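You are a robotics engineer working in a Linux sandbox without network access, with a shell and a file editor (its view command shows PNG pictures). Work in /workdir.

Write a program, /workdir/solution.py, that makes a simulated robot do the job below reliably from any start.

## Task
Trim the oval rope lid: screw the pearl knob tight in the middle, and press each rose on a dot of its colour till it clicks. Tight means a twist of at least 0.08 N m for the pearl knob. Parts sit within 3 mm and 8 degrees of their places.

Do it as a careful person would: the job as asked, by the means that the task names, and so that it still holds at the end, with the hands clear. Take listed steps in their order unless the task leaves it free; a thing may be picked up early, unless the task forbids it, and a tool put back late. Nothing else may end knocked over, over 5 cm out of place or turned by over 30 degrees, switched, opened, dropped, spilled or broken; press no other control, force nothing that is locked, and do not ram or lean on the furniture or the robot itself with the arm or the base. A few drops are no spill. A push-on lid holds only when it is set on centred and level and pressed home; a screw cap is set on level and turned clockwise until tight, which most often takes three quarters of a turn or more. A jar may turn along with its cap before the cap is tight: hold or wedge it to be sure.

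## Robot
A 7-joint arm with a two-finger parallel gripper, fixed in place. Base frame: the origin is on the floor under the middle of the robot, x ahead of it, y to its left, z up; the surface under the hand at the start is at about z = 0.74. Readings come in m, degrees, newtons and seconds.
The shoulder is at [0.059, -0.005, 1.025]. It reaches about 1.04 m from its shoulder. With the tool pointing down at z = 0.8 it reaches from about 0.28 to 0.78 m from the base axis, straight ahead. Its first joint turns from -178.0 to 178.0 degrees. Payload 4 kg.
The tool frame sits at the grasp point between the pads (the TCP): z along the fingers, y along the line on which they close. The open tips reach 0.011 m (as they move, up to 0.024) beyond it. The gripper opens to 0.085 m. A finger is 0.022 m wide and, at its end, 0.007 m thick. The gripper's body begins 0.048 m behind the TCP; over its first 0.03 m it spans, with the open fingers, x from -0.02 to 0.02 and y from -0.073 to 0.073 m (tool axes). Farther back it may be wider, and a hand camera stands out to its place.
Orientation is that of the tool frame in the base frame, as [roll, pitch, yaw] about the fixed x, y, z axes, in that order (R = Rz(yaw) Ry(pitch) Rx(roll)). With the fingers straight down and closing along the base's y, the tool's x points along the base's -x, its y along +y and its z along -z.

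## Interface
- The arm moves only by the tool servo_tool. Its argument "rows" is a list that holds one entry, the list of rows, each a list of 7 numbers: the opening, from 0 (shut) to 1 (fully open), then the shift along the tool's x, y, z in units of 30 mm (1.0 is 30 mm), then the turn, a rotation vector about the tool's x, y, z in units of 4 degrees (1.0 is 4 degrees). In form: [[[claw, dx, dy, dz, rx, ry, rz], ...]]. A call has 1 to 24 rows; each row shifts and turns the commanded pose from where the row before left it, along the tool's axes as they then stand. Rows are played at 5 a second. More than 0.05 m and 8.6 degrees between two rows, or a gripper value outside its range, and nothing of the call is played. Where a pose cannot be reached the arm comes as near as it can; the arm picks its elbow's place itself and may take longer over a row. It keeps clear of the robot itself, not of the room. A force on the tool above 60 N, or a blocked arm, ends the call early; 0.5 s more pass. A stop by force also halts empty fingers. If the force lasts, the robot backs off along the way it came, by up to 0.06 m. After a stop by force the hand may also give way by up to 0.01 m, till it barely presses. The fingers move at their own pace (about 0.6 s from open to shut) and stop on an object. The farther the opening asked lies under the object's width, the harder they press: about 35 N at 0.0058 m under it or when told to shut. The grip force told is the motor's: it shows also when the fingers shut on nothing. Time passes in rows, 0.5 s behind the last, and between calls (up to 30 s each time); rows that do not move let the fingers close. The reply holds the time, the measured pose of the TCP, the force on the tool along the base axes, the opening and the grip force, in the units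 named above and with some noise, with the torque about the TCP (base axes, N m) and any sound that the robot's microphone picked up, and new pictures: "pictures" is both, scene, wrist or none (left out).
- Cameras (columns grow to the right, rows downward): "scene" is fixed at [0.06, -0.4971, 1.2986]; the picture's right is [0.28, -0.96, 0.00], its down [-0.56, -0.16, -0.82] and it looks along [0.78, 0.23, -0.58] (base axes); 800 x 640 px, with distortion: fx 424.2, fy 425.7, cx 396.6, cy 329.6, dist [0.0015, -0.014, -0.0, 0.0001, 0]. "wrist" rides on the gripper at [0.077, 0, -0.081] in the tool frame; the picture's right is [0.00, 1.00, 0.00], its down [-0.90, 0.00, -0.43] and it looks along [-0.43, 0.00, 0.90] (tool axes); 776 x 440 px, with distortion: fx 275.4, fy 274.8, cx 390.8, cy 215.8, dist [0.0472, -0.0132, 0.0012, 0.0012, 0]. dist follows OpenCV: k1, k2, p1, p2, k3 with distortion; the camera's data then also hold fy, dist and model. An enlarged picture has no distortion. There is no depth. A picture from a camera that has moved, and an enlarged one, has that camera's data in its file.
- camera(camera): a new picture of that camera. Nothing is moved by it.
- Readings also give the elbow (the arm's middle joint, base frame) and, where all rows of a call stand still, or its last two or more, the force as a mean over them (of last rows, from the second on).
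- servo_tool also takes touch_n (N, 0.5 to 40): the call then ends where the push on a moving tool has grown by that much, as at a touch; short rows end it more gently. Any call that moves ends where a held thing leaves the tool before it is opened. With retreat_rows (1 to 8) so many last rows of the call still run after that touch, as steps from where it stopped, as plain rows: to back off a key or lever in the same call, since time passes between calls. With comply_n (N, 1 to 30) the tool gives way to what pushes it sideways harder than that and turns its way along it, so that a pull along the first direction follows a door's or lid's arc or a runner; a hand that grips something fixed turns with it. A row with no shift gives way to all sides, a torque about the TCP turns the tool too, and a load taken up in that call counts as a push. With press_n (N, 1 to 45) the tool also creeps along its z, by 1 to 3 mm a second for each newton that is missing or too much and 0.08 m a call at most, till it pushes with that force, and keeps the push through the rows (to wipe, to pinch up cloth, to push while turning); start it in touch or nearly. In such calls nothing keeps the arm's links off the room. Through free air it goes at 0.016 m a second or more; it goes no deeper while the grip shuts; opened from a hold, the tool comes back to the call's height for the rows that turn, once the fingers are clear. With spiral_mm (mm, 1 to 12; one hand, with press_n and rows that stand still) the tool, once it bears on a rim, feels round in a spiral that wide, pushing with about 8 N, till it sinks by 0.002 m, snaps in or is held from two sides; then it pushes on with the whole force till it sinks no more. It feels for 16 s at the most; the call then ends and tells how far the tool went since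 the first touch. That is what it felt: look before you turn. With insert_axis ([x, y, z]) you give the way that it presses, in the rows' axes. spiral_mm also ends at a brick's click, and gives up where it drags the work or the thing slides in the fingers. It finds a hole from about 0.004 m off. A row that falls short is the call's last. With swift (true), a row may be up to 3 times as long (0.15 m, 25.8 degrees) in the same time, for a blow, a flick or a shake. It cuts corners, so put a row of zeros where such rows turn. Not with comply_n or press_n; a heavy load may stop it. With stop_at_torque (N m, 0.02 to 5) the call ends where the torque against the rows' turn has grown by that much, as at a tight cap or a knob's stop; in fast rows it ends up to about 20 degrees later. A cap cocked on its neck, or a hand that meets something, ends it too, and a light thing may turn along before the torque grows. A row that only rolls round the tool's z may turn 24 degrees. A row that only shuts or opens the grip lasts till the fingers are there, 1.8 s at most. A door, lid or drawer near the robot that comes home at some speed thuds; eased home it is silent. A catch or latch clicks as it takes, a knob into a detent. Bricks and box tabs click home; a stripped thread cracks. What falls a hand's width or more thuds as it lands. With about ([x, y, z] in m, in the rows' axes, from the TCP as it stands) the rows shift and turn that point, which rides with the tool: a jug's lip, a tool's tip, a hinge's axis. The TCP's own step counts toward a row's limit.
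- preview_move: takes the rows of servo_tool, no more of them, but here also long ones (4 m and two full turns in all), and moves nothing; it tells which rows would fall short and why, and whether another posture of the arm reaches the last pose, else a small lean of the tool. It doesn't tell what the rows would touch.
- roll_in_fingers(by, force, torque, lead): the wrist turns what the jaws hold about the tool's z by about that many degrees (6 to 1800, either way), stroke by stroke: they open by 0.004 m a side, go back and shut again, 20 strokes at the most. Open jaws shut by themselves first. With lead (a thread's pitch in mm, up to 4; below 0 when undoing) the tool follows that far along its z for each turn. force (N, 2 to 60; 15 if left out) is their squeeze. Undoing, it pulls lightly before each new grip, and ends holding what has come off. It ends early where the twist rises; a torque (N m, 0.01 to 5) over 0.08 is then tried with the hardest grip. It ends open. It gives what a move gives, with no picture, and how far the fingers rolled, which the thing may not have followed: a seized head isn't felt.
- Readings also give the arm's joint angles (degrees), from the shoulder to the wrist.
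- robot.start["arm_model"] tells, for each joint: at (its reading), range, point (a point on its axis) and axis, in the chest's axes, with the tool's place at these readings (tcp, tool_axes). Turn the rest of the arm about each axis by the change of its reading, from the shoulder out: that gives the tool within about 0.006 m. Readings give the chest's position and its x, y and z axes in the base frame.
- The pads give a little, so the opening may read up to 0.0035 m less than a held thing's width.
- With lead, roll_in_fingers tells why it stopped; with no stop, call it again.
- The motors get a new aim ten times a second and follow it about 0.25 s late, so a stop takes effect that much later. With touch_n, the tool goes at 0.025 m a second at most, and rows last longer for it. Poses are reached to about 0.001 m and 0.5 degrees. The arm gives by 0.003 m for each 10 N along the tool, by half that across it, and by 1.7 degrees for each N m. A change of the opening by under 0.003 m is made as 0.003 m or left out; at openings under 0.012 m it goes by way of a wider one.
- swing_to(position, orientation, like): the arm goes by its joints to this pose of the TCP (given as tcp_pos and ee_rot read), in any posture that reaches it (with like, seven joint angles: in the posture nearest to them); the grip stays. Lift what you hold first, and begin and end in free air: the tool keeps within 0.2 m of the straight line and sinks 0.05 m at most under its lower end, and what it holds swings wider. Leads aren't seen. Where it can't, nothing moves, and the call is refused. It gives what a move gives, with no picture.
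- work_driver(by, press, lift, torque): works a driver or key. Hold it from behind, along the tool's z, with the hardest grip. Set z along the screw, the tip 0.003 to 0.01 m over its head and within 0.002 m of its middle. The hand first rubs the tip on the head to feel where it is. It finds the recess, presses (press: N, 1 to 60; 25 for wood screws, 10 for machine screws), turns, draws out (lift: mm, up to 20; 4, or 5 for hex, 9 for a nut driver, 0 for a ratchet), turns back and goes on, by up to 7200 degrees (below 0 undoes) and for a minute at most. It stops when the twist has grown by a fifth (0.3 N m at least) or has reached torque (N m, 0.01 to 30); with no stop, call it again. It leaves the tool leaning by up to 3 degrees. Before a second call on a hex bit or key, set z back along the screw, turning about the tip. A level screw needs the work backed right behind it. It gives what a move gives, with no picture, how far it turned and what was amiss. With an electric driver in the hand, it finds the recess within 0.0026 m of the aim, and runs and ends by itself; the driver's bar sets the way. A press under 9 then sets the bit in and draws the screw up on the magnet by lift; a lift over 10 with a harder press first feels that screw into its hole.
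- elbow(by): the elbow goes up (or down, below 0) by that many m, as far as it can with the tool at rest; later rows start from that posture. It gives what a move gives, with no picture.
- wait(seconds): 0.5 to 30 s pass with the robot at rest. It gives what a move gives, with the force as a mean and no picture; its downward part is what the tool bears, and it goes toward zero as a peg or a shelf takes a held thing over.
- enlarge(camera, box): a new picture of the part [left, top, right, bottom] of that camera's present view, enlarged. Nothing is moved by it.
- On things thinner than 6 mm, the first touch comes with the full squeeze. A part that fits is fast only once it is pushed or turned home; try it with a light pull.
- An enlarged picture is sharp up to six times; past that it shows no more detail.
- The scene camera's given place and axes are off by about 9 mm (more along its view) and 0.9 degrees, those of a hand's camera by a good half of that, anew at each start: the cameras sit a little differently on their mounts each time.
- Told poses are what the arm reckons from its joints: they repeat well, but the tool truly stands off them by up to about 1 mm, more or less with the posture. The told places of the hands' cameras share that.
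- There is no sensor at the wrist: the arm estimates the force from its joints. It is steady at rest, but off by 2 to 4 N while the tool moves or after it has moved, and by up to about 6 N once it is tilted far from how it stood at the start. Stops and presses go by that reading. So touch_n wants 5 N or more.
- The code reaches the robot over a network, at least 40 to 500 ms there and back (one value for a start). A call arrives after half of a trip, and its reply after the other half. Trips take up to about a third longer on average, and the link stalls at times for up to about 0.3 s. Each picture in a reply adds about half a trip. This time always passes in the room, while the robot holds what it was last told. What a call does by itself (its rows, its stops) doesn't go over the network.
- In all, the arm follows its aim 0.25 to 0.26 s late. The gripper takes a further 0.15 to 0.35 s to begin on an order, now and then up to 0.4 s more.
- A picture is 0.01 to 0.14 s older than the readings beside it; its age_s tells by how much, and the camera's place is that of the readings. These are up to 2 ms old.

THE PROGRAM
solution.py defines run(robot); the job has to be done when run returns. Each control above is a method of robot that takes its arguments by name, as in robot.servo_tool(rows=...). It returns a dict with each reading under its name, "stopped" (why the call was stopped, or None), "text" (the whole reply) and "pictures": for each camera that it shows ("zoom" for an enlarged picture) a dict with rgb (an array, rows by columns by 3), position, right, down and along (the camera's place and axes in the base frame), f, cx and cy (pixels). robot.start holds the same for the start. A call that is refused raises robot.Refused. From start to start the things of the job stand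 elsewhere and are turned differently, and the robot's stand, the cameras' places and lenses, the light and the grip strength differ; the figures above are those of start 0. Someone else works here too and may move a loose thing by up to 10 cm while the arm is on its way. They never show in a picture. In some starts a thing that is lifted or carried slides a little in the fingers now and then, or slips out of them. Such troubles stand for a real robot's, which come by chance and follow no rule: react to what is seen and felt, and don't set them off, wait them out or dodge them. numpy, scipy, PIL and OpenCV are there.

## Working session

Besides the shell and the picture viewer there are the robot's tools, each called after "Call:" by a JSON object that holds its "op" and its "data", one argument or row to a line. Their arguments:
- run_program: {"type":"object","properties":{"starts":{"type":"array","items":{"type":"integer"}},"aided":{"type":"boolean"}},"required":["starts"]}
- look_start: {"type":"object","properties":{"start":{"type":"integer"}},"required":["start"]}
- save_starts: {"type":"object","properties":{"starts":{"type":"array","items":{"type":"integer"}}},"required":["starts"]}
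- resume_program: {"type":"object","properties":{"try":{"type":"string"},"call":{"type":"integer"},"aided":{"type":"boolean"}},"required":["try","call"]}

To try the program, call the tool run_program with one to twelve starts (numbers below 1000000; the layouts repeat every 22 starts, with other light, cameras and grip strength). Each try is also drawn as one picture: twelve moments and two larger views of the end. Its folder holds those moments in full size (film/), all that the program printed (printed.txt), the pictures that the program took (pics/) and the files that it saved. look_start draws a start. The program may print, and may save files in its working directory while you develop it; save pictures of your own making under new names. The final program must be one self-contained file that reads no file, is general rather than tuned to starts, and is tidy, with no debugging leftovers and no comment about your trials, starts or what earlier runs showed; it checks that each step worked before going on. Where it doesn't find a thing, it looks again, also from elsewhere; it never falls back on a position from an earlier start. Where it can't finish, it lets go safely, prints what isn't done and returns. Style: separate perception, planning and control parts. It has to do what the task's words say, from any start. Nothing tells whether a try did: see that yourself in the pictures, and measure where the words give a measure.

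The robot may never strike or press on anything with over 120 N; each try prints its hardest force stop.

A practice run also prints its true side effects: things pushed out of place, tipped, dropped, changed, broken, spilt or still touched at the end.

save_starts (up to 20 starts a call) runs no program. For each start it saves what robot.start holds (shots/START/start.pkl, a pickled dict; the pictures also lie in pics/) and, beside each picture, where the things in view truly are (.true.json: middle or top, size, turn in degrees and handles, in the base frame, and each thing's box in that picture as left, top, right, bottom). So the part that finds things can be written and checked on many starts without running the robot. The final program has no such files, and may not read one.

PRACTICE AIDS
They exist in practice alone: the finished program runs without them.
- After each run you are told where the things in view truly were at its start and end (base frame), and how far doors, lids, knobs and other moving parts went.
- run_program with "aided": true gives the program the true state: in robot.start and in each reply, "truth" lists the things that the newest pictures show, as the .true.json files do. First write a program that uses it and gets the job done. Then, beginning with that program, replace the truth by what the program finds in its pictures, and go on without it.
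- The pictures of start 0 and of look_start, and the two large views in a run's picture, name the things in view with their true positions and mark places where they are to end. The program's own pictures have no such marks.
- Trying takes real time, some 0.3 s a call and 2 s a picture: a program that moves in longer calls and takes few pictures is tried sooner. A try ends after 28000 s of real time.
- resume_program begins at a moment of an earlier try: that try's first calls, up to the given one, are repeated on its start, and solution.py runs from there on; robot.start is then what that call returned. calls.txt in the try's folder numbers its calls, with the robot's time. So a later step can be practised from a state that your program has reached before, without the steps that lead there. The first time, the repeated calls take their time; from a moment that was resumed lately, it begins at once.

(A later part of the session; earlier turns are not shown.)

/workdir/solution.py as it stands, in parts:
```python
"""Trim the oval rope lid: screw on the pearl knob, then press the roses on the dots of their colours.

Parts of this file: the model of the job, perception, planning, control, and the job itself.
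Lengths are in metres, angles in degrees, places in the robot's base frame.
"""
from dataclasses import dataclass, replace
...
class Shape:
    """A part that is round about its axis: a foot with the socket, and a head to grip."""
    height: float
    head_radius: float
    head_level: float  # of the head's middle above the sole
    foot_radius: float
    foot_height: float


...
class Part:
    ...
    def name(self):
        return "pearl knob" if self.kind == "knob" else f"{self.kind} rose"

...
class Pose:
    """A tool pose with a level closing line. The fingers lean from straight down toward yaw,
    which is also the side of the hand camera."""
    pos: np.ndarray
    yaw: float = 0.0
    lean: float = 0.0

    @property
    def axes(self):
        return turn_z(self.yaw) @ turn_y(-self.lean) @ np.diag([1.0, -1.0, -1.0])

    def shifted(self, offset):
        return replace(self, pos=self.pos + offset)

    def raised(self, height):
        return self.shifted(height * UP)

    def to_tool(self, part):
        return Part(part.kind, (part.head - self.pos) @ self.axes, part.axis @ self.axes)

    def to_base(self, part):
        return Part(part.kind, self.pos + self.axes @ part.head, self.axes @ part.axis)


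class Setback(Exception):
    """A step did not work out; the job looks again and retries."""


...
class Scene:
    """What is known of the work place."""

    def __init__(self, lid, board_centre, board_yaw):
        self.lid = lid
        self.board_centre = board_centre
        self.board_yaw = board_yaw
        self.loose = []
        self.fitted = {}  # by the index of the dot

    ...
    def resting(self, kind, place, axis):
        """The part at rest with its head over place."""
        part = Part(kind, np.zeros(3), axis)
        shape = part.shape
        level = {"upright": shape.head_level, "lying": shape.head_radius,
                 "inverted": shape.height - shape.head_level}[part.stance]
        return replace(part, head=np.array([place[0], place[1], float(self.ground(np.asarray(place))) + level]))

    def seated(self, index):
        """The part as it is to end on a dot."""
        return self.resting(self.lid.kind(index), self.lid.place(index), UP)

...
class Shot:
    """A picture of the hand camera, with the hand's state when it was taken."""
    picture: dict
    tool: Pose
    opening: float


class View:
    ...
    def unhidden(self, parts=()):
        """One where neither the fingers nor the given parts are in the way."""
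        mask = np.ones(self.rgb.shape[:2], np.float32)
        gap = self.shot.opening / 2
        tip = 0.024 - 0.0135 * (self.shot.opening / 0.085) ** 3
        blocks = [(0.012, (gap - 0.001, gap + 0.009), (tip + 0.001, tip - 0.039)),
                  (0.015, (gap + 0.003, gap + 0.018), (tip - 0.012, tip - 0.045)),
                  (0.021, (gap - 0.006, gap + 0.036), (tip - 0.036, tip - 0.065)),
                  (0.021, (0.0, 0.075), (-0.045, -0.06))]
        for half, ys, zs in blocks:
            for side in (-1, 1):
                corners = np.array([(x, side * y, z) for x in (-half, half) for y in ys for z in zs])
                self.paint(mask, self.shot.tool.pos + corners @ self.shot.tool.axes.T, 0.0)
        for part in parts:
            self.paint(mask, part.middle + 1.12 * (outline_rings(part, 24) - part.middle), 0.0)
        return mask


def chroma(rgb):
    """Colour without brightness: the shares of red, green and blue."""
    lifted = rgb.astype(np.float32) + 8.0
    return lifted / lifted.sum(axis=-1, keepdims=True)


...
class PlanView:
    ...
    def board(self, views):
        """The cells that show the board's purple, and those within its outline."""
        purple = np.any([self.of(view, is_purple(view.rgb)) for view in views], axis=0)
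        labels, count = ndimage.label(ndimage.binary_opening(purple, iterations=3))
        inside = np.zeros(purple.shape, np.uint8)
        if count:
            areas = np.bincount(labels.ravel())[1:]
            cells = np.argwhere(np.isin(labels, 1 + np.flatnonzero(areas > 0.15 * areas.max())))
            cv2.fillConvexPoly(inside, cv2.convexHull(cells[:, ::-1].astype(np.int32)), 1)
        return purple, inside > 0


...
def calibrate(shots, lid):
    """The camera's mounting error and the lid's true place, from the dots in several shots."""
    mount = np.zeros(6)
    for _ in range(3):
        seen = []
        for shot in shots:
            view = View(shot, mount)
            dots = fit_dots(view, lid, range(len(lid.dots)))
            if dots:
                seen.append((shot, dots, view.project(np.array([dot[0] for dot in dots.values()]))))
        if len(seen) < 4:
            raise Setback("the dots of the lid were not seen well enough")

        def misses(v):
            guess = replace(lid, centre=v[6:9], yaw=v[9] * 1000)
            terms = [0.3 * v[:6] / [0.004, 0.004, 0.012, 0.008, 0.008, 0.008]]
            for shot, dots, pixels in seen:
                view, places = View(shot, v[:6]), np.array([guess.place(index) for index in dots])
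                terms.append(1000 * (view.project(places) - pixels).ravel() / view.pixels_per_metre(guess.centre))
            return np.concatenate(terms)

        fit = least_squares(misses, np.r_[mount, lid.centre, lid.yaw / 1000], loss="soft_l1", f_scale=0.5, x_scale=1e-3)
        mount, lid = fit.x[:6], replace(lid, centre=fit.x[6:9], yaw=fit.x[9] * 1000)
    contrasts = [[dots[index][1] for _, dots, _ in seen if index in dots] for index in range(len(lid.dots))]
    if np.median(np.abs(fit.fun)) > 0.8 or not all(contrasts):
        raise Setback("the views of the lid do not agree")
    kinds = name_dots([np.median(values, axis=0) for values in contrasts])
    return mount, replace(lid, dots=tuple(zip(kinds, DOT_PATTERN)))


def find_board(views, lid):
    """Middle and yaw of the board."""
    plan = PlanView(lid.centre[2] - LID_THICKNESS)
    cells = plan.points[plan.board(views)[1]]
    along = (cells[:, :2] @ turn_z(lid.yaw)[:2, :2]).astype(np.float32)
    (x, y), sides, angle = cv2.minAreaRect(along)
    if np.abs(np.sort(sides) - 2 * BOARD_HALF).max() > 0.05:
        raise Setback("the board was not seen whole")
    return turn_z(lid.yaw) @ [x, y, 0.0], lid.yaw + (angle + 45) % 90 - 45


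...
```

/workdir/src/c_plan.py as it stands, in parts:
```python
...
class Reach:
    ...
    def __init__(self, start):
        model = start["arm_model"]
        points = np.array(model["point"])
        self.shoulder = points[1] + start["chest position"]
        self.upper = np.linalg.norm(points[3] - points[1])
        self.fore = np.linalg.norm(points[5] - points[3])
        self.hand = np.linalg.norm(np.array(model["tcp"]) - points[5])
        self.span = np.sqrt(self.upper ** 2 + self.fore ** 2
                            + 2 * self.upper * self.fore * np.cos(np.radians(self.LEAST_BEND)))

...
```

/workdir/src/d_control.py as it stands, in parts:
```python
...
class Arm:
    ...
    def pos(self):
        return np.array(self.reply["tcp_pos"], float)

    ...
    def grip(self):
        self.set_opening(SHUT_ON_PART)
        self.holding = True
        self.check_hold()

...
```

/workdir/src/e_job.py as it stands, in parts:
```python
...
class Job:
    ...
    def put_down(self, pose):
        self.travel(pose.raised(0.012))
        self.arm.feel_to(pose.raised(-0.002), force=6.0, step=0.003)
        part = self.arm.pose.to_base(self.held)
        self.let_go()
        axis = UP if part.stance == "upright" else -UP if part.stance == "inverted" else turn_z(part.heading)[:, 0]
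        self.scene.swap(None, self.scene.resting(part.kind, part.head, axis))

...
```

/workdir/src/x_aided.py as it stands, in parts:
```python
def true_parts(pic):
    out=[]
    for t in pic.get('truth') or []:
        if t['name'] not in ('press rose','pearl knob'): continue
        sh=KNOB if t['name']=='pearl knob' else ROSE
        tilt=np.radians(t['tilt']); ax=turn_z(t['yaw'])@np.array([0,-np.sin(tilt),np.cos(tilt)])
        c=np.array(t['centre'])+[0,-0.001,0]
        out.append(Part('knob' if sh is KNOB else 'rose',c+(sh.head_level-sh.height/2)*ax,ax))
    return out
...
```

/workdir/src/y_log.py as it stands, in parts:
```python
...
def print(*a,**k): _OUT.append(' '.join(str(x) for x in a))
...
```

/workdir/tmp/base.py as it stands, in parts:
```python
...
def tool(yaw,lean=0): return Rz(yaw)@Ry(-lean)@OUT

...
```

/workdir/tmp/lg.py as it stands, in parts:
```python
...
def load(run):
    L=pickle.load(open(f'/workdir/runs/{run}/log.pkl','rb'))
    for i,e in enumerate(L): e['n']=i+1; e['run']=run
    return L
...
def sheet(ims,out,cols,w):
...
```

View /workdir/tmp/m.png

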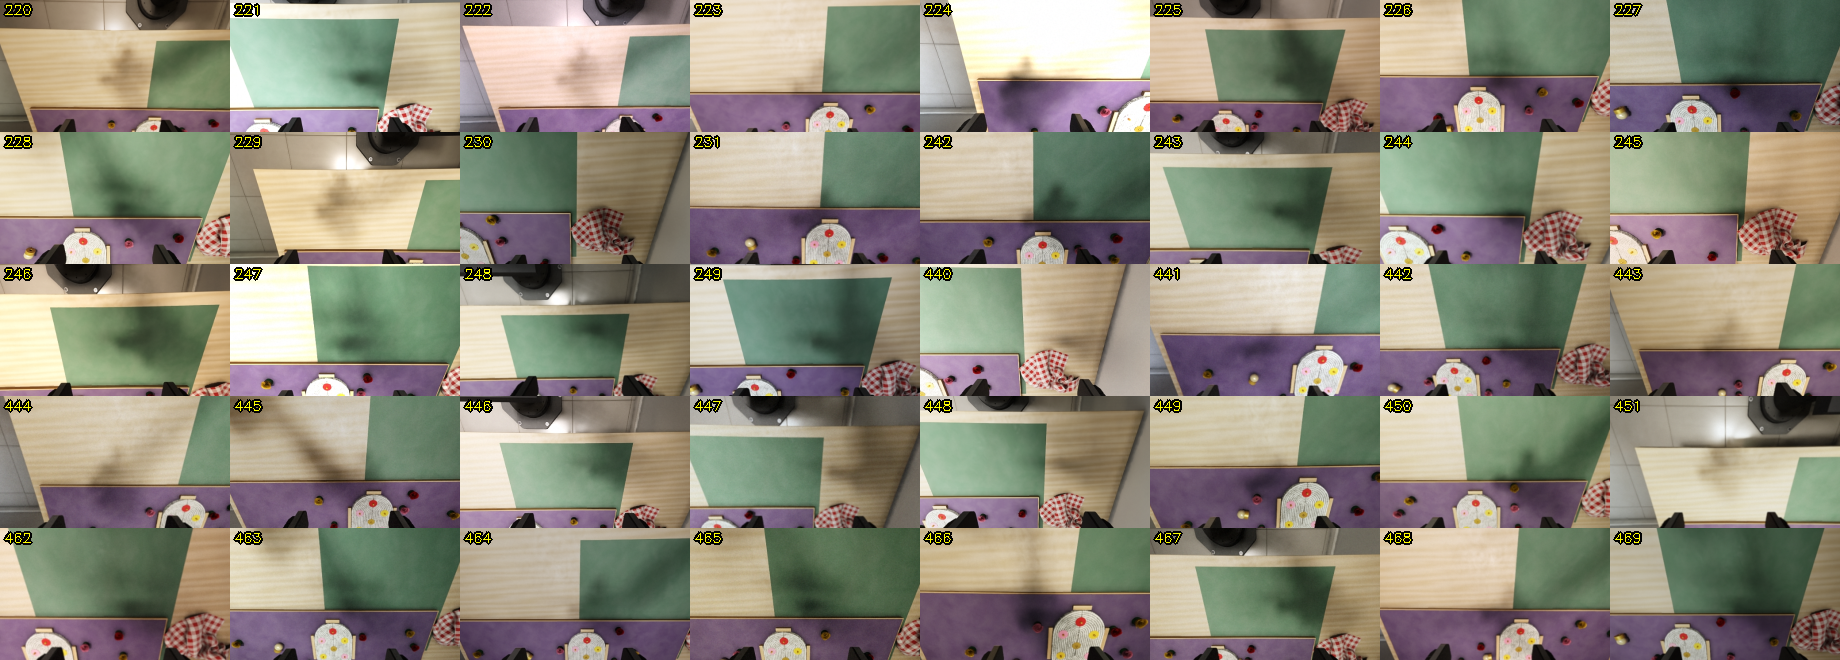

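```bash
cd /workdir; cp -r src src_old1; cat > src/a_head.py <<'E'
"""Trim the oval rope lid: screw on the pearl knob, then press the roses on the dots of their colours.

Parts of this file: the model of the job, perception, planning, control, and the job itself.
Lengths are in metres, angles in degrees, places in the robot's base frame.
"""
from dataclasses import dataclass, field, replace
from functools import cached_property

import cv2
import numpy as np
from scipy import ndimage
from scipy.optimize import least_squares, minimize
from scipy.spatial.transform import Rotation

# ======================================================================================
# Model of the job
# ======================================================================================

UP = np.array([0.0, 0.0, 1.0])
CUBE = np.array([(x, y, z) for x in (-1, 1) for y in (-1, 1) for z in (-1, 1)], float)
KINDS = ("knob", "red", "pink", "yellow")  # in the order of the leaflet

TABLE_HEIGHT = 0.74  # nominal; the true heights follow from the measured lid
BOARD_THICKNESS = 0.015
BOARD_HALF = np.array([0.16, 0.44])
JIG_THICKNESS = 0.011
JIG_BLOCKS = [((0.0, 0.082), (0.06, 0.006)), ((0.122, 0.0), (0.006, 0.025))]  # offset and half size, in pairs
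LID_THICKNESS = 0.0163
LID_HALF = np.array([0.115, 0.075])
DOT_PATTERN = np.array([(0.0, 0.0), (0.0822, 0.0), (-0.0822, 0.0), (0.0401, 0.0451), (-0.0401, -0.0451),
                        (0.0401, -0.0451), (-0.0401, 0.0451)])
DOT_RADIUS = 0.014
PEG_RADIUS, PEG_HEIGHT = 0.0025, 0.009

FULL_OPENING = 0.085
TIP_REACH = 0.0235  # of the finger tips beyond the TCP, with a part between them
FINGER_HALF_WIDTH = 0.011


class Setback(Exception):
    """A step did not work out; the job looks again and retries."""


def turn_z(angle):
    c, s = np.cos(np.radians(angle)), np.sin(np.radians(angle))
    return np.array([[c, -s, 0.0], [s, c, 0.0], [0.0, 0.0, 1.0]])


def turn_y(angle):
    c, s = np.cos(np.radians(angle)), np.sin(np.radians(angle))
    return np.array([[c, 0.0, s], [0.0, 1.0, 0.0], [-s, 0.0, c]])


def bearing(vector):
    return float(np.degrees(np.arctan2(vector[1], vector[0])))


def slope(vector):
    """Angle from straight up."""
    return float(np.degrees(np.arctan2(np.hypot(vector[0], vector[1]), vector[2])))


def frame_along(vector):
    """Axes whose third points along vector."""
    return turn_z(bearing(vector)) @ turn_y(slope(vector))


def wrap(angle):
    return (angle + 180.0) % 360.0 - 180.0


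def angle_between(a, b):
    return float(np.degrees(np.arctan2(np.linalg.norm(np.cross(a, b)), np.dot(a, b))))


def level_distance(a, b):
    return float(np.hypot(a[0] - b[0], a[1] - b[1]))


@dataclass(frozen=True)
class Shape:
    """A part that is round about its axis: a foot with the socket, and a head to grip."""
    head_profile: tuple  # (level above the sole, radius)
    foot_profile: tuple
    head_level: float  # of the head's middle
    height: float
    radius: float
    lying_slope: float

    @cached_property
    def bodies(self):
        """Points on the head and on the foot, from the head's middle."""
        angles = np.linspace(0, 2 * np.pi, 24, endpoint=False)
        return [np.array([(radius * np.cos(a), radius * np.sin(a), level - self.head_level)
                          for level, radius in profile for a in angles])
                for profile in (self.head_profile, self.foot_profile)]


ROSE = Shape(head_profile=((0.0105, 0.0112), (0.022, 0.0152), (0.0265, 0.008)),
             foot_profile=((0.0, 0.012), (0.0105, 0.012)),
             head_level=0.019, height=0.027, radius=0.016, lying_slope=80.0)
KNOB = Shape(head_profile=tuple((0.022 + 0.015 * np.sin(a), 0.015 * np.cos(a)) for a in np.linspace(-0.8, 1.5, 9)),
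             foot_profile=((0.0, 0.014), (0.0115, 0.014)),
             head_level=0.022, height=0.037, radius=0.015, lying_slope=88.0)


@dataclass(frozen=True, eq=False)
class Slab:
    """A flat thing whose outline is a rectangle with rounded corners."""
    material: str
    top: np.ndarray  # middle of its upper face
    thickness: float
    yaw: float
    half: tuple
    rounding: float = 0.0

    def distance(self, points):
        """Level distance of points from the outline, below zero inside it."""
        x, y = np.moveaxis(np.abs((points[..., :2] - self.top[:2]) @ turn_z(self.yaw)[:2, :2]), -1, 0)
        x, y = x - self.half[0] + self.rounding, y - self.half[1] + self.rounding
        return np.hypot(np.maximum(x, 0), np.maximum(y, 0)) + np.minimum(np.maximum(x, y), 0) - self.rounding

    def gap(self, points):
        """Least distance of points from the solid."""
        return np.hypot(np.maximum(self.distance(points), 0), np.maximum(points[:, 2] - self.top[2], 0)).min()


def disc(material, top, thickness, radius):
    return Slab(material, top, thickness, 0.0, (radius, radius), radius)


@dataclass(frozen=True, eq=False)
class Part:
    kind: str  # "knob" or a rose's colour
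    head: np.ndarray  # middle of the head
    axis: np.ndarray  # from the sole to the head

    @property
    def shape(self):
        return KNOB if self.kind == "knob" else ROSE

    @property
    def name(self):
        return "pearl knob" if self.kind == "knob" else f"{self.kind} rose"

    @property
    def materials(self):
        """Of the head and of the foot."""
        return ("pearl", "brass") if self.kind == "knob" else (self.kind, "green")

    @property
    def sole(self):
        return self.head - self.shape.head_level * self.axis

    @property
    def middle(self):
        return self.sole + self.shape.height / 2 * self.axis

    @property
    def heading(self):
        return bearing(self.axis)

    @property
    def stance(self):
        tilt = slope(self.axis)
        return "upright" if tilt < 12 else "inverted" if tilt > 168 else "lying" if 65 < tilt < 105 else "askew"

    @cached_property
    def bodies(self):
        axes = frame_along(self.axis)
        return [self.head + body @ axes.T for body in self.shape.bodies]

    @cached_property
    def bulk(self):
        """A slab that encloses the part."""
        points, radius = np.vstack(self.bodies), self.shape.radius
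        top = np.append(self.middle[:2], points[:, 2].max())
        length = np.abs((points - top) @ turn_z(self.heading)[:, 0]).max()
        rounding = radius if self.stance in ("upright", "inverted") else radius / 2
        return Slab(self.kind, top, top[2] - points[:, 2].min(), self.heading, (max(length, radius), radius), rounding)


@dataclass(frozen=True, eq=False)
class Lid:
    centre: np.ndarray  # on its top
    yaw: float
    kinds: tuple = ()  # of the part for each dot

    def place(self, index):
        return self.centre + turn_z(self.yaw) @ np.append(DOT_PATTERN[index], 0.0)

    @cached_property
    def slab(self):
        return Slab("rope", self.centre, LID_THICKNESS, self.yaw, LID_HALF, LID_HALF[1])

    @cached_property
    def dots(self):
        return [disc(f"{kind} dot", self.place(index), 0.0, DOT_RADIUS) for index, kind in enumerate(self.kinds)]

    @cached_property
    def pegs(self):
        return [disc("brass", dot.top + PEG_HEIGHT * UP, PEG_HEIGHT, PEG_RADIUS) for dot in self.dots]


@dataclass(frozen=True, eq=False)
class Pose:
    """A tool pose with a level closing line. The fingers lean from straight down toward yaw,
    which is also the side of the hand camera."""
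    pos: np.ndarray
    yaw: float = 0.0
    lean: float = 0.0

    @cached_property
    def axes(self):
        return turn_z(self.yaw) @ turn_y(-self.lean) @ np.diag([1.0, -1.0, -1.0])

    def shifted(self, offset):
        return replace(self, pos=self.pos + offset)

    def raised(self, height):
        return self.shifted(height * UP)

    def to_tool(self, part):
        return Part(part.kind, (part.head - self.pos) @ self.axes, part.axis @ self.axes)

    def to_base(self, part):
        return Part(part.kind, self.pos + self.axes @ part.head, self.axes @ part.axis)


class Scene:
    """What is known of the work place."""

    def __init__(self, lid, board):
        self.loose = []
        self.fitted = set()  # indices of the dots whose parts are on
        self.set_up(lid, board)

    def set_up(self, lid, board):
        self.lid = lid
        self.board = board
        self.jig = [Slab("wood", lid.centre + turn_z(lid.yaw) @ [side * x, side * y, JIG_THICKNESS - LID_THICKNESS],
                         JIG_THICKNESS, lid.yaw, half) for (x, y), half in JIG_BLOCKS for side in (-1, 1)]

    @property
    def supports(self):
        """What parts may rest on apart from the table, lowest first."""
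        return [self.board, *self.jig, self.lid.slab]

    @property
    def free_dots(self):
        return [index for index in range(len(DOT_PATTERN)) if index not in self.fitted]

    def ground(self, place):
        return max((slab.top[2] for slab in self.supports if slab.distance(place) < 0),
                   default=self.board.top[2] - BOARD_THICKNESS)

    def resting(self, kind, place, axis, ground=None):
        """The part at rest with its head over place."""
        part = Part(kind, np.zeros(3), axis)
        shape = part.shape
        level = {"upright": shape.head_level, "inverted": shape.height - shape.head_level}.get(part.stance, shape.radius)
        ground = self.ground(place) if ground is None else ground
        return replace(part, head=np.array([place[0], place[1], ground + level]))

    def seated(self, index):
        """The part as it is to end on a dot."""
        return self.resting(self.lid.kinds[index], self.lid.place(index), UP, self.lid.centre[2])

    def parts(self, but=None):
        return [part for part in self.loose if part is not but] + [self.seated(index) for index in self.fitted]

    def swap(self, old, new):
        self.loose = [part for part in self.loose if part is not old] + ([new] if new else [])


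E
cat > src/b1_lid.py <<'E'
# ======================================================================================
# Perception: the camera
# ======================================================================================

BOARD_COLOUR = np.array([1.25, 1.0, 1.3])  # red, green and blue in white light


@dataclass(frozen=True, eq=False)
class Shot:
    """A picture of the hand camera, with the hand's state when it was taken."""
    picture: dict
    tool: Pose
    opening: float


@dataclass(frozen=True, eq=False)
class Calibration:
    mount: np.ndarray = field(default_factory=lambda: np.zeros(6))  # shift and turn in the camera's own axes
    balance: np.ndarray = field(default_factory=lambda: np.ones(3))  # gains that take out the colour cast


class View:
    """A shot with the camera's errors taken out."""

    def __init__(self, shot, calibration):
        picture = shot.picture
        told = Rotation.from_matrix(np.column_stack([picture["right"], picture["down"], picture["along"]]))
        self.shot = shot
        self.rgb = picture["rgb"]
        self.balance = calibration.balance
        self.pos = picture["position"] + told.apply(calibration.mount[:3])
        self.axes = (told * Rotation.from_rotvec(calibration.mount[3:])).as_matrix()
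        self.focal = np.array([picture["f"], picture.get("fy", picture["f"])])
        self.centre = np.array([picture["cx"], picture["cy"]])
        self.distortion = np.array(picture.get("dist", np.zeros(5)), float)
        self.size = np.array(self.rgb.shape[1::-1])

    def project(self, points):
        local = (points - self.pos) @ self.axes
        x, y = np.moveaxis(local[..., :2] / np.maximum(local[..., 2:], 1e-3), -1, 0)
        k1, k2, p1, p2, k3 = self.distortion
        r2 = np.minimum(x * x + y * y, 3.2)
        radial = 1 + r2 * (k1 + r2 * (k2 + r2 * k3))
        return np.stack([x * radial + 2 * p1 * x * y + p2 * (r2 + 2 * x * x),
                         y * radial + 2 * p2 * x * y + p1 * (r2 + 2 * y * y)], -1) * self.focal + self.centre

    def pixels_per_metre(self, point):
        return self.focal[0] / max((point - self.pos) @ self.axes[:, 2], 0.01)

    def box_around(self, points):
        pixels = self.project(points)
        return np.clip(np.array([pixels.min(0), pixels.max(0) + 1]), 0, self.size).astype(int)

    def sample(self, image, points):
        pixels = np.clip(self.project(points), -10, 10000).astype(np.float32)
        return cv2.remap(image, pixels[..., 0], pixels[..., 1], cv2.INTER_LINEAR)

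    def unhidden(self, parts=()):
        """One where neither the fingers nor the given parts are in the way."""
        mask = np.ones(self.rgb.shape[:2], np.float32)
        gap = self.shot.opening / 2
        tip = 0.024 - 0.0135 * (self.shot.opening / FULL_OPENING) ** 3
        blocks = [(0.012, (gap - 0.001, gap + 0.009), (tip + 0.001, tip - 0.039)),
                  (0.015, (gap + 0.003, gap + 0.018), (tip - 0.012, tip - 0.045)),
                  (0.021, (gap - 0.006, gap + 0.036), (tip - 0.036, tip - 0.065)),
                  (0.021, (0.0, 0.075), (-0.045, -0.06))]
        for half, ys, zs in blocks:
            for side in (-1, 1):
                corners = np.array([(x, side * y, z) for x in (-half, half) for y in ys for z in zs])
                paint_hull(mask, self.project(self.shot.tool.pos + corners @ self.shot.tool.axes.T), 0.0)
        for part in parts:
            if (part.middle - self.pos) @ self.axes[:, 2] > part.shape.height:
                paint_hull(mask, self.project(part.middle + 1.15 * (np.vstack(part.bodies) - part.middle)), 0.0)
        return mask


def paint_hull(image, pixels, value):
    hull = cv2.convexHull(np.clip(pixels * 16, -1e6, 1e6).astype(np.int32))
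    cv2.fillConvexPoly(image, hull, value, shift=4)


def chroma(rgb):
    """Colour without brightness: the shares of red, green and blue."""
    lifted = rgb.astype(np.float32) + 6.0
    return lifted / lifted.sum(axis=-1, keepdims=True)


def is_purple(rgb):
    red, green, blue = np.moveaxis(chroma(rgb), -1, 0)
    return (blue > green + 0.015) & (red > green + 0.01) & (red < blue + 0.11)


def white_balance(views):
    """The gains that give the board its known colour."""
    colour = np.median(np.vstack([view.rgb[is_purple(view.rgb) & (view.unhidden() > 0)] for view in views]), axis=0)
    return BOARD_COLOUR * colour[1] / colour


# ======================================================================================
# Perception: the lid and the board
# ======================================================================================

PLAN_CELL = 0.002


def plan_grid(height):
    """Points at one height all over the work place."""
    x, y = np.meshgrid(np.arange(0.3, 1.0, PLAN_CELL), np.arange(-0.9, 0.9, PLAN_CELL), indexing="ij")
    return np.dstack([x, y, np.full(x.shape, height)])


def board_cells(views, grid):
    """The cells that show the board's purple, and those within its outline."""
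    purple = np.any([view.sample(is_purple(view.rgb) * view.unhidden(), grid) > 0.5 for view in views], axis=0)
    labels, count = ndimage.label(ndimage.binary_opening(purple, iterations=4))
    inside = np.zeros(purple.shape, np.uint8)
    if count:
        areas = np.bincount(labels.ravel())[1:]
        paint_hull(inside, np.argwhere(np.isin(labels, 1 + np.flatnonzero(areas > 0.15 * areas.max())))[:, ::-1], 1)
    return purple, inside > 0


def find_board(views, lid):
    grid = plan_grid(lid.centre[2] - LID_THICKNESS)
    cells = grid[board_cells(views, grid)[1]]
    (x, y), sides, angle = cv2.minAreaRect(cells[:, :2].astype(np.float32))
    if np.abs(np.sort(sides) - 2 * BOARD_HALF).max() > 0.05:
        raise Setback("the board was not seen whole")
    return Slab("purple", np.array([x, y, grid[0, 0, 2]]), BOARD_THICKNESS,
                lid.yaw + (angle - lid.yaw + 45) % 90 - 45, BOARD_HALF)


def find_lid(view):
    """Rough place of the lid, the one large thing on the board, or None."""
    grid = plan_grid(TABLE_HEIGHT + BOARD_THICKNESS + LID_THICKNESS)
    purple, inside = board_cells([view], grid)
    filled = ndimage.binary_fill_holes(inside & ~purple & (view.sample(view.unhidden(), grid) > 0.5))
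    core = grid[ndimage.distance_transform_edt(filled) * PLAN_CELL > LID_HALF[1] - 0.025]
    if len(core) * PLAN_CELL ** 2 < 0.004:
        return None
    long_side = np.linalg.eigh(np.cov(core[:, :2].T))[1][:, 1]
    return Lid(core.mean(axis=0), bearing(long_side * np.sign(long_side[0])))


def fit_dot(view, colours, clear, guess):
    """Middle of the round dot near guess and its colour against the rope, or None."""
    angles = np.linspace(0, 2 * np.pi, 72, endpoint=False)
    spokes = np.stack([np.cos(angles), np.sin(angles), 0 * angles], axis=1)
    centre, radius = guess.copy(), DOT_RADIUS
    for span in (0.008, 0.004, 0.003):
        radii = radius + np.linspace(-span, span, 41)
        points = centre + spokes[:, None] * radii[None, :, None]
        usable = view.sample(clear, points).min(axis=1) > 0.99
        if usable.sum() < 30:
            return None
        profiles = view.sample(colours, points[usable])
        inner = view.sample(colours, centre + spokes[usable, None] * radius * np.linspace(0.45, 0.7, 4)[None, :, None])
        colour, rope = np.median(inner, axis=(0, 1)), np.median(profiles[:, -4:], axis=(0, 1))
        contrast = colour - rope
        if np.linalg.norm(contrast) < 0.008:
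            return None
        share = np.clip((profiles - rope) @ contrast / (contrast @ contrast), 0, 1.5)
        fall = -ndimage.gaussian_filter1d(share, 2.0, axis=1, order=1, mode="nearest")
        edge = spokes[usable, :2] * radii[fall.argmax(axis=1), None]
        fit = least_squares(lambda v: np.append(np.linalg.norm(edge - v[:2], axis=1) - v[2], v[2] - DOT_RADIUS),
                            [0, 0, radius], loss="cauchy", f_scale=3e-4, x_scale=1e-3)
        centre[:2] += fit.x[:2]
        radius = fit.x[2]
    if np.mean(np.abs(fit.fun) < 6e-4) < 0.6 or abs(radius - DOT_RADIUS) > 0.0025:
        return None
    return centre, contrast


def fit_dots(view, lid, indices, hiding=()):
    colours, clear = chroma(view.rgb), view.unhidden(hiding)
    found = {index: fit_dot(view, colours, clear, lid.place(index)) for index in indices}
    return {index: dot for index, dot in found.items() if dot}


def align_lid(view, lid, indices, hiding=()):
    """The lid shifted and turned onto those of its dots that the view shows, and their number."""
    def moved(v):
        return replace(lid, centre=lid.centre + [v[0], v[1], 0.0], yaw=lid.yaw + v[2] * 1000)

    def misses(v):
        return np.append([(moved(v).place(index) - dot[0])[:2] for index, dot in dots.items()], 0.3 * v[2])

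    for _ in range(2):
        dots = fit_dots(view, lid, indices, hiding)
        if dots:
            lid = moved(least_squares(misses, np.zeros(3), loss="soft_l1", f_scale=0.001, x_scale=1e-3).x)
    return lid, len(dots)


def name_dots(contrasts):
    """Kinds of the parts for the dots, from the dots' colours against the rope."""
    rim = range(1, len(contrasts))
    yellow = sorted(rim, key=lambda index: contrasts[index][2] - contrasts[index][1])[:2]
    red = sorted(set(rim) - set(yellow), key=lambda index: -contrasts[index][0])[:2]
    return ("knob",) + tuple("yellow" if index in yellow else "red" if index in red else "pink" for index in rim)


def calibrate(shots, lid):
    """The camera's mounting error and the lid's true place, from the dots in several shots."""
    mount, indices = np.zeros(6), range(len(DOT_PATTERN))
    for _ in range(3):
        seen = []
        for shot in shots:
            view = View(shot, Calibration(mount))
            dots = fit_dots(view, align_lid(view, lid, indices)[0], indices)
            if dots:
                seen.append((shot, dots, view.project(np.array([dot[0] for dot in dots.values()]))))
        if len(seen) < 4:
            raise Setback("the dots of the lid were not seen well enough")

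        def misses(v):
            guess = Lid(v[6:9], v[9] * 1000)
            terms = [0.3 * v[:6] / [0.004, 0.004, 0.012, 0.008, 0.008, 0.008]]
            for shot, dots, pixels in seen:
                view, places = View(shot, Calibration(v[:6])), np.array([guess.place(index) for index in dots])
                terms.append(1000 * (view.project(places) - pixels).ravel() / view.pixels_per_metre(guess.centre))
            return np.concatenate(terms)

        fit = least_squares(misses, np.r_[mount, lid.centre, lid.yaw / 1000], loss="soft_l1", f_scale=0.5, x_scale=1e-3)
        mount, lid = fit.x[:6], Lid(fit.x[6:9], fit.x[9] * 1000)
    contrasts = [[dots[index][1] for _, dots, _ in seen if index in dots] for index in indices]
    if np.median(np.abs(fit.fun)) > 0.8 or not all(contrasts):
        raise Setback("the views of the lid do not agree")
    return mount, replace(lid, kinds=name_dots([np.median(values, axis=0) for values in contrasts]))


E
cat > src/b2_parts.py <<'E'
# ======================================================================================
# Perception: the parts
# ======================================================================================

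# A material's tone (red share less green share, blue share less green share) lies on a line from
# its brightly lit to its shaded look, with some spread.
MATERIALS = {
    "purple": ((0.03, 0.035), (0.075, 0.09), 0.014),
    "rope": ((0.0, 0.0), (0.003, -0.035), 0.011),
    "wood": ((0.0, -0.01), (0.05, -0.11), 0.015),
    "mat": ((-0.04, -0.04), (-0.1, -0.1), 0.015),
    "red": ((0.5, 0.0), (0.8, 0.0), 0.045),
    "pink": ((0.19, 0.05), (0.38, 0.05), 0.025),
    "yellow": ((0.13, -0.33), (0.2, -0.26), 0.035),
    "green": ((-0.05, -0.07), (-0.22, -0.21), 0.028),
    "brass": ((0.06, -0.21), (0.16, -0.16), 0.032),
    "pearl": ((0.01, -0.06), (0.06, -0.085), 0.025),
    "knob dot": ((0.01, -0.09), (0.11, -0.24), 0.035),
    "red dot": ((0.25, 0.0), (0.52, 0.0), 0.03),
    "pink dot": ((0.01, 0.01), (0.15, 0.04), 0.018),
    "yellow dot": ((0.0, -0.1), (0.07, -0.29), 0.03),
}
WORST_MISFIT = 4.0
LEAST_SUPPORT = 0.3


class Colours:
    """The colours that a view shows toward some points, set against what lies behind those points."""

    def __init__(self, view, points, scene, hiding):
        red, green, blue = np.moveaxis(chroma(cv2.GaussianBlur(view.sample(view.rgb, points) * view.balance, (0, 0), 0.8)), -1, 0)
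        self.tone = np.dstack([red - green, blue - green])
        self.visible = view.sample(view.unhidden(hiding), points)
        self.backdrop = np.minimum(self.misfit("wood"), self.misfit("mat"))
        run = (points - view.pos) / np.maximum(view.pos[2] - points[..., 2:], 1e-3)
        for slab in scene.supports + scene.lid.dots + scene.lid.pegs:
            levels = slab.top[2] - np.unique([0.0, slab.thickness / 2, slab.thickness])
            distances = [slab.distance(view.pos + run * (view.pos[2] - level)) for level in levels]
            self.backdrop[distances[-0] < -0.003] = WORST_MISFIT
            near = np.min(distances, axis=0) < 0.0015
            self.backdrop[near] = np.minimum(self.backdrop[near], self.misfit(slab.material, near))

    def misfit(self, material, where=...):
        lit, shaded, spread = (np.array(value, np.float32) for value in MATERIALS[material])
        offset, line = self.tone[where] - lit, shaded - lit
        share = np.clip(offset @ line / (line @ line), 0, 1)
        return np.minimum(np.linalg.norm(offset - share[..., None] * line, axis=-1) / spread, WORST_MISFIT)

    def favour(self, material):
        """From -1 where the backdrop fits far better to 1 where the material does; zero where hidden."""
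        return np.clip((self.backdrop - self.misfit(material)) / 2.5, -1, 1) * self.visible


class Patch:
    """The evidence for a part in one view, on a small square across the line of sight."""
    CELL, COUNT = 0.0005, 170

    def __init__(self, view, scene, part, hiding):
        self.eye = view.pos
        self.axes = frame_along(part.middle - view.pos)
        self.scale = np.linalg.norm(part.middle - view.pos) / self.CELL
        offsets = (np.dstack(np.indices((self.COUNT, self.COUNT))[::-1]) - self.COUNT / 2) * self.CELL
        colours = Colours(view, part.middle + offsets @ self.axes[:, :2].T, scene, hiding)
        self.visible = colours.visible
        head, foot = (colours.favour(material) for material in part.materials)
        lead = np.clip((colours.misfit(part.materials[1]) - colours.misfit(part.materials[0])) / 2.5, -1, 1)
        self.favours = [np.minimum(head, np.where(foot > 0, 1 + lead, 1)), np.minimum(foot, np.where(head > 0, 1 - lead, 1))]

    def silhouette(self, part):
        """1 where the head would show, 2 where the foot would."""
        labels = np.zeros((self.COUNT, self.COUNT), np.uint8)
        head_in_front = (self.eye - part.middle) @ part.axis > 0
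        for index in (1, 0) if head_in_front else (0, 1):
            local = (part.bodies[index] - self.eye) @ self.axes
            paint_hull(labels, local[:, :2] / local[:, 2:] * self.scale + self.COUNT / 2, index + 1)
        return labels

    def evidence(self, part):
        """The area that speaks for the part, less that which speaks against it."""
        labels = self.silhouette(part)
        return sum(favour[labels == index + 1].sum() for index, favour in enumerate(self.favours)) * self.CELL ** 2


def evidence(patches, part):
    """In units of the part's cross section, and as a mean over the views."""
    return sum(patch.evidence(part) for patch in patches) / (np.pi * part.shape.radius ** 2 * len(patches))


def support(patches, part):
    """The share of the part's visible outline that looks as it should."""
    visible = sum(patch.visible[patch.silhouette(part) > 0].sum() for patch in patches) * Patch.CELL ** 2
    return sum(patch.evidence(part) for patch in patches) / max(visible, 0.5 * np.pi * part.shape.radius ** 2)


def best_fit(patches, variant, count, step=3.0, penalty=lambda shifts: 0.0):
    """The variant(shifts in mm) with the most evidence."""
    def cost(shifts):
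        return penalty(shifts) - evidence(patches, variant(shifts))

    shifts = np.zeros(count)
    for size in (step, 1.0):
        simplex = shifts + np.vstack([np.zeros(count), size * np.eye(count)])
        shifts = minimize(cost, shifts, method="Nelder-Mead",
                          options={"initial_simplex": simplex, "xatol": size / 8, "fatol": 1.0}).x
    return variant(shifts)


def fit_level(patches, part):
    """The part slid and turned over its ground to where the views show it."""
    def variant(shifts):
        turn = turn_z(4 * shifts[2]) if part.stance not in ("upright", "inverted") else np.eye(3)
        middle = part.middle + [shifts[0] / 1000, shifts[1] / 1000, 0.0]
        return Part(part.kind, middle + turn @ (part.head - part.middle), turn @ part.axis)

    return best_fit(patches, variant, 2 if part.stance in ("upright", "inverted") else 3)


def fit_freely(patches, part):
    def variant(shifts):
        turn = Rotation.from_rotvec(frame_along(part.axis) @ [4 * shifts[3], 4 * shifts[4], 0.0], degrees=True)
        return Part(part.kind, part.head + shifts[:3] / 1000, turn.apply(part.axis))

    return best_fit(patches, variant, 5)


def fit_resting(patches, scene, kind, place):
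    """The best of the ways in which a part can rest near place."""
    tilt = Part(kind, place, UP).shape.lying_slope
    axes = [UP] + [turn_z(heading) @ turn_y(tilt)[:, 2] for heading in range(0, 360, 60)] + [-UP] * (kind != "knob")
    fits = [fit_level(patches, scene.resting(kind, place, axis)) for axis in axes]
    best = max(fits, key=lambda fit: evidence(patches, fit) + 0.04 * (fit.stance == "upright"))
    return fit_level(patches, scene.resting(kind, best.head, best.axis, scene.ground(best.middle)))


def candidates(views, scene, kind, margin):
    """Places on the board and within margin of it that have the colours of a kind of part."""
    grid = plan_grid(scene.board.top[2] + 0.022)
    rows, columns = np.nonzero(scene.board.distance(grid) < margin)
    grid = grid[rows.min():rows.max(), columns.min():columns.max()]
    ...


def inspect_part(view, scene, part):
    """The part as a close view shows it, or None if it is not there."""
    patches = [Patch(view, scene, part, scene.parts(but=part))]
    fits = [fit_level(patches, part), fit_resting(patches, scene, part.kind, part.head)]
    best = fits[evidence(patches, fits[1]) > evidence(patches, fits[0]) + 0.06]
    return best if support(patches, best) > LEAST_SUPPORT else None


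E
cat > tmp/ds.py <<'E'
import sys; sys.path.insert(0,'/workdir'); sys.path.insert(0,'/workdir/tmp')
import glob,lg,numpy as np,cv2,time
exec(''.join(open('/workdir/src/'+f).read() for f in ('a_head.py','b1_lid.py','b2_parts.py','c_plan.py')))
def scene_of(e):
    s=e['scene']; c,y,d=s['lid']; lid=Lid(c,y,tuple(k if isinstance(k,str) else k[0] for k in d))
    sc=Scene(lid,Slab('purple',np.array([*s['board'][0][:2],c[2]-LID_THICKNESS]),BOARD_THICKNESS,s['board'][1],BOARD_HALF))
    sc.loose=[Part(*p) for p in s['loose']]; sc.fitted=set(s['fitted'])
    return sc
def shot_of(e): return Shot({**e['pic'],'rgb':lg.rgb(e)},Pose(*e['tool']),e['opening'])
def view_of(e): return View(shot_of(e),Calibration(e['mount'],e.get('balance',np.ones(3))))
def truth(e,bias=(0,-0.001,0)):
    out=[]
    for t in e['pic'].get('truth') or []:
        if t['name'] not in ('press rose','pearl knob'): continue
        sh=KNOB if t['name']=='pearl knob' else ROSE
        tilt=np.radians(t['tilt']); ax=turn_z(t['yaw'])@np.array([0,-np.sin(tilt),np.cos(tilt)])
        c=np.array(t['centre'])+bias
        out.append(Part('knob' if sh is KNOB else 'rose',c+(sh.head_level-sh.height/2)*ax,ax))
    return out
def entries(run):
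    L=lg.load(run); P=[e for e in L if 'pic' in e]
    first=[e for e in P if 'scene' in e][0]
    bal=first['balance'] if 'balance' in first else white_balance([view_of(e) for e in P[:3]])
    for e in P:
        e['balance']=bal
        if 'scene' not in e: e['scene']=first['scene']; e['mount']=first['mount']
    return P
def runs(*pats): return [r[len('/workdir/runs/'):] for p in pats for r in sorted(glob.glob('/workdir/runs/'+p))]
def show(view,patch,ref,parts,txt=''):
    N=Patch.COUNT; offs=(np.dstack(np.indices((N,N))[::-1])-N/2)*Patch.CELL
    im=view.sample(view.rgb,ref.middle+offs@patch.axes[:,:2].T); im=(255*(im/255.)**0.7).astype(np.uint8)
    h,f=patch.favours; ev=(np.dstack([np.maximum(h,0),np.maximum(f,0),np.maximum(0,-np.maximum(h,f))*0.6])*255).astype(np.uint8)
    for p,col in zip(parts,((0,255,255),(255,255,255))):
        lab=patch.silhouette(p); edge=(lab!=np.roll(lab,1,0))|(lab!=np.roll(lab,1,1))
        im[edge]=col; ev[edge]=col
    return np.hstack([im,ev]),txt
E
cat > tmp/t2.py <<'E'
from ds import *
R=[];ims=[]
for run in runs(*sys.argv[1:]):
    for e in entries(run):
        if e['name']!='enlarge' or 'line_up' not in e['tag']: continue
        v=view_of(e); sc=scene_of(e); tool=v.shot.tool
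        part=min(sc.loose,key=lambda p:level_distance(p.head,tool.pos))
        T=[p for p in truth(e) if level_distance(p.head,part.head)<0.015]
        guess=replace(part,head=part.head+np.append(np.random.randn(2)*0.002,0)); sc.swap(part,guess)
        t=time.time(); pa=Patch(v,sc,guess,sc.parts(but=guess)); got=inspect_part(v,sc,guess); t=time.time()-t
        if not T or got is None:
            g=fit_resting([pa],sc,guess.kind,guess.head)
            print(run,e['n'],part.kind,'truth',bool(T),'got',got is not None,support([pa],g)); ims.append((9,show(v,pa,guess,[g],f'{run[4:]} {e["n"]}'))); continue
        err=(got.middle-T[0].middle)*1000; ang=angle_between(got.axis,T[0].axis); s=support([pa],got)
        R.append((part.kind+' '+T[0].stance,*err[:2],ang,s,t))
        ims.append((np.hypot(*err[:2])+ang/8+3*max(0,0.7-s),show(v,pa,guess,[got],f'{run[4:]} {e["n"]}\n{err[:2].round(1)} {ang:.0f} s{s:.2f}')))
for k in sorted({r[0] for r in R}):
    a=np.array([r[1:] for r in R if r[0]==k]); print(k,len(a),'mean',a.mean(0).round(2),'std',a.std(0).round(2),'maxerr',np.hypot(a[:,0],a[:,1]).max().round(1),'maxang',a[:,2].max().round(),'minsup',a[:,3].min().round(2))
ims.sort(key=lambda t:-t[0]); lg.sheet([i[1] for i in ims[:25]],'/workdir/tmp/m.png',5,340)
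E
cd tmp; time python3 t2.py '012*' '013*' '014*'
```

```text
Traceback (most recent call last):
  File "/workdir/tmp/t2.py", line 10, in <module>
    t=time.time(); pa=Patch(v,sc,guess,sc.parts(but=guess)); got=inspect_part(v,sc,guess); t=time.time()-t
                                                                 ~~~~~~~~~~~~^^^^^^^^^^^^
  File "<string>", line 653, in inspect_part
TypeError: list indices must be integers or slices, not numpy.bool

real	0m0.776s
user	0m0.755s
sys	0m0.121s
```

View /workdir/tmp/m.png

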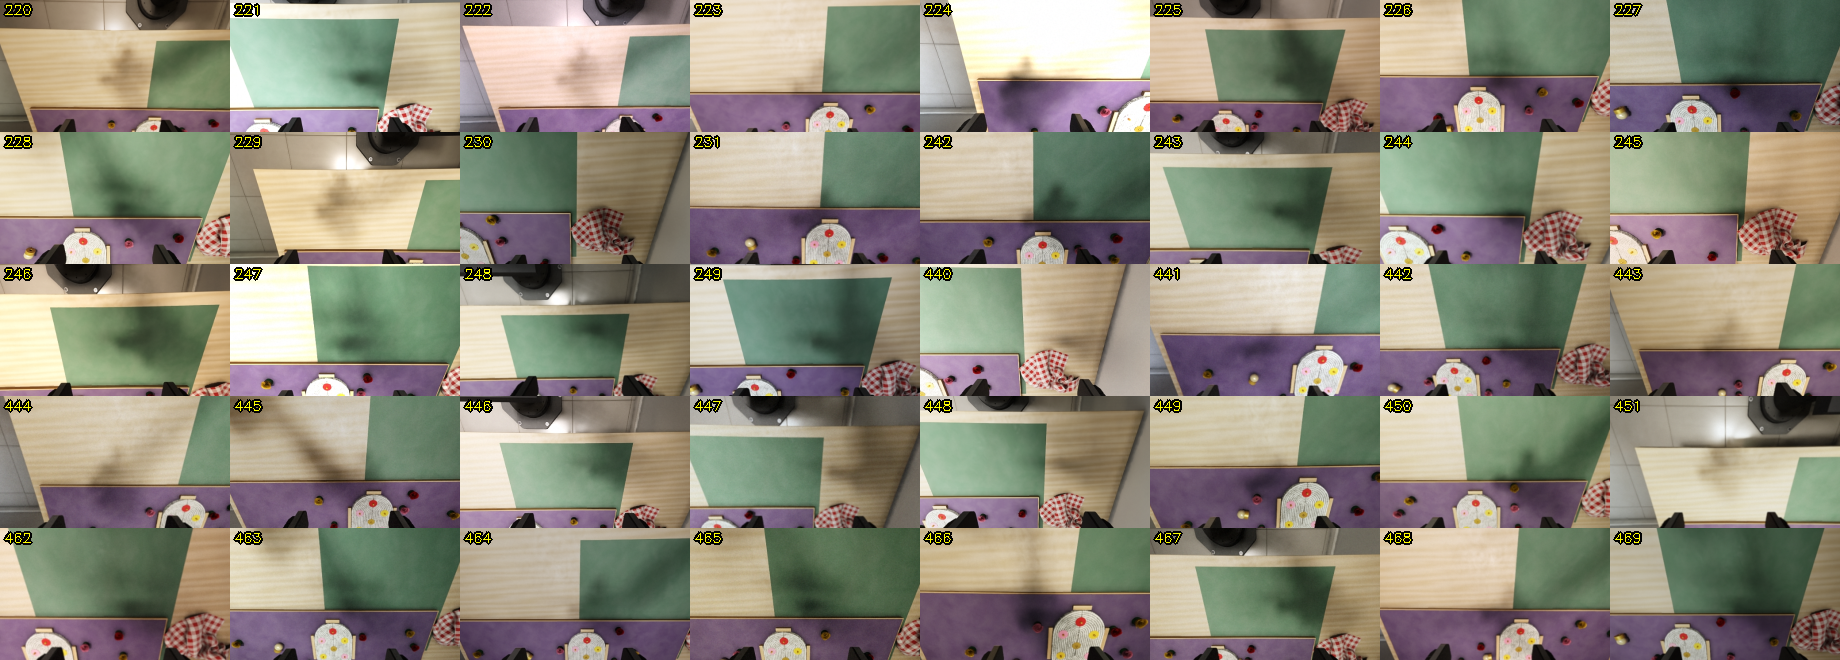

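```bash
cd /workdir; python3 - <<'E'
p='src/b2_parts.py'; s=open(p).read()
s=s.replace("""    fits = [fit_level(patches, part), fit_resting(patches, scene, part.kind, part.head)]
    best = fits[evidence(patches, fits[1]) > evidence(patches, fits[0]) + 0.06]
""","""    same, other = fit_level(patches, part), fit_resting(patches, scene, part.kind, part.head)
    best = other if evidence(patches, other) > evidence(patches, same) + 0.06 else same
""").replace("distances[-0]","distances[0]")
open(p,'w').write(s)
E
cd tmp; time python3 t2.py '012*' '013*' '014*' && echo done
```

```text
012_start0 77 red truth False got False -0.8735517
013_start6 46 red truth False got False 0.0
014_start30 155 yellow truth False got False 0.0
014_start51 57 red truth False got False 0.0
knob lying 31 mean [-0.1   0.78  1.2   0.81  0.18] std [0.88 1.09 0.93 0.07 0.01] maxerr 3.2 maxang 3.0 minsup 0.63
knob upright 22 mean [-0.99  1.28  0.    0.89  0.18] std [0.88 0.88 0.   0.06 0.01] maxerr 3.6 maxang 0.0 minsup 0.66
pink upright 34 mean [-0.09  0.67  0.    0.86  0.17] std [0.77 0.71 0.   0.03 0.01] maxerr 2.4 maxang 0.0 minsup 0.72
red upright 37 mean [-0.25  0.63  0.    0.81  0.17] std [1.   0.77 0.   0.05 0.01] maxerr 3.0 maxang 0.0 minsup 0.56
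yellow upright 40 mean [-0.42  0.53  0.    0.8   0.17] std [0.83 0.8  0.   0.03 0.01] maxerr 2.6 maxang 0.0 minsup 0.72
done
real	0m33.423s
user	0m32.814s
sys	0m0.453s
```

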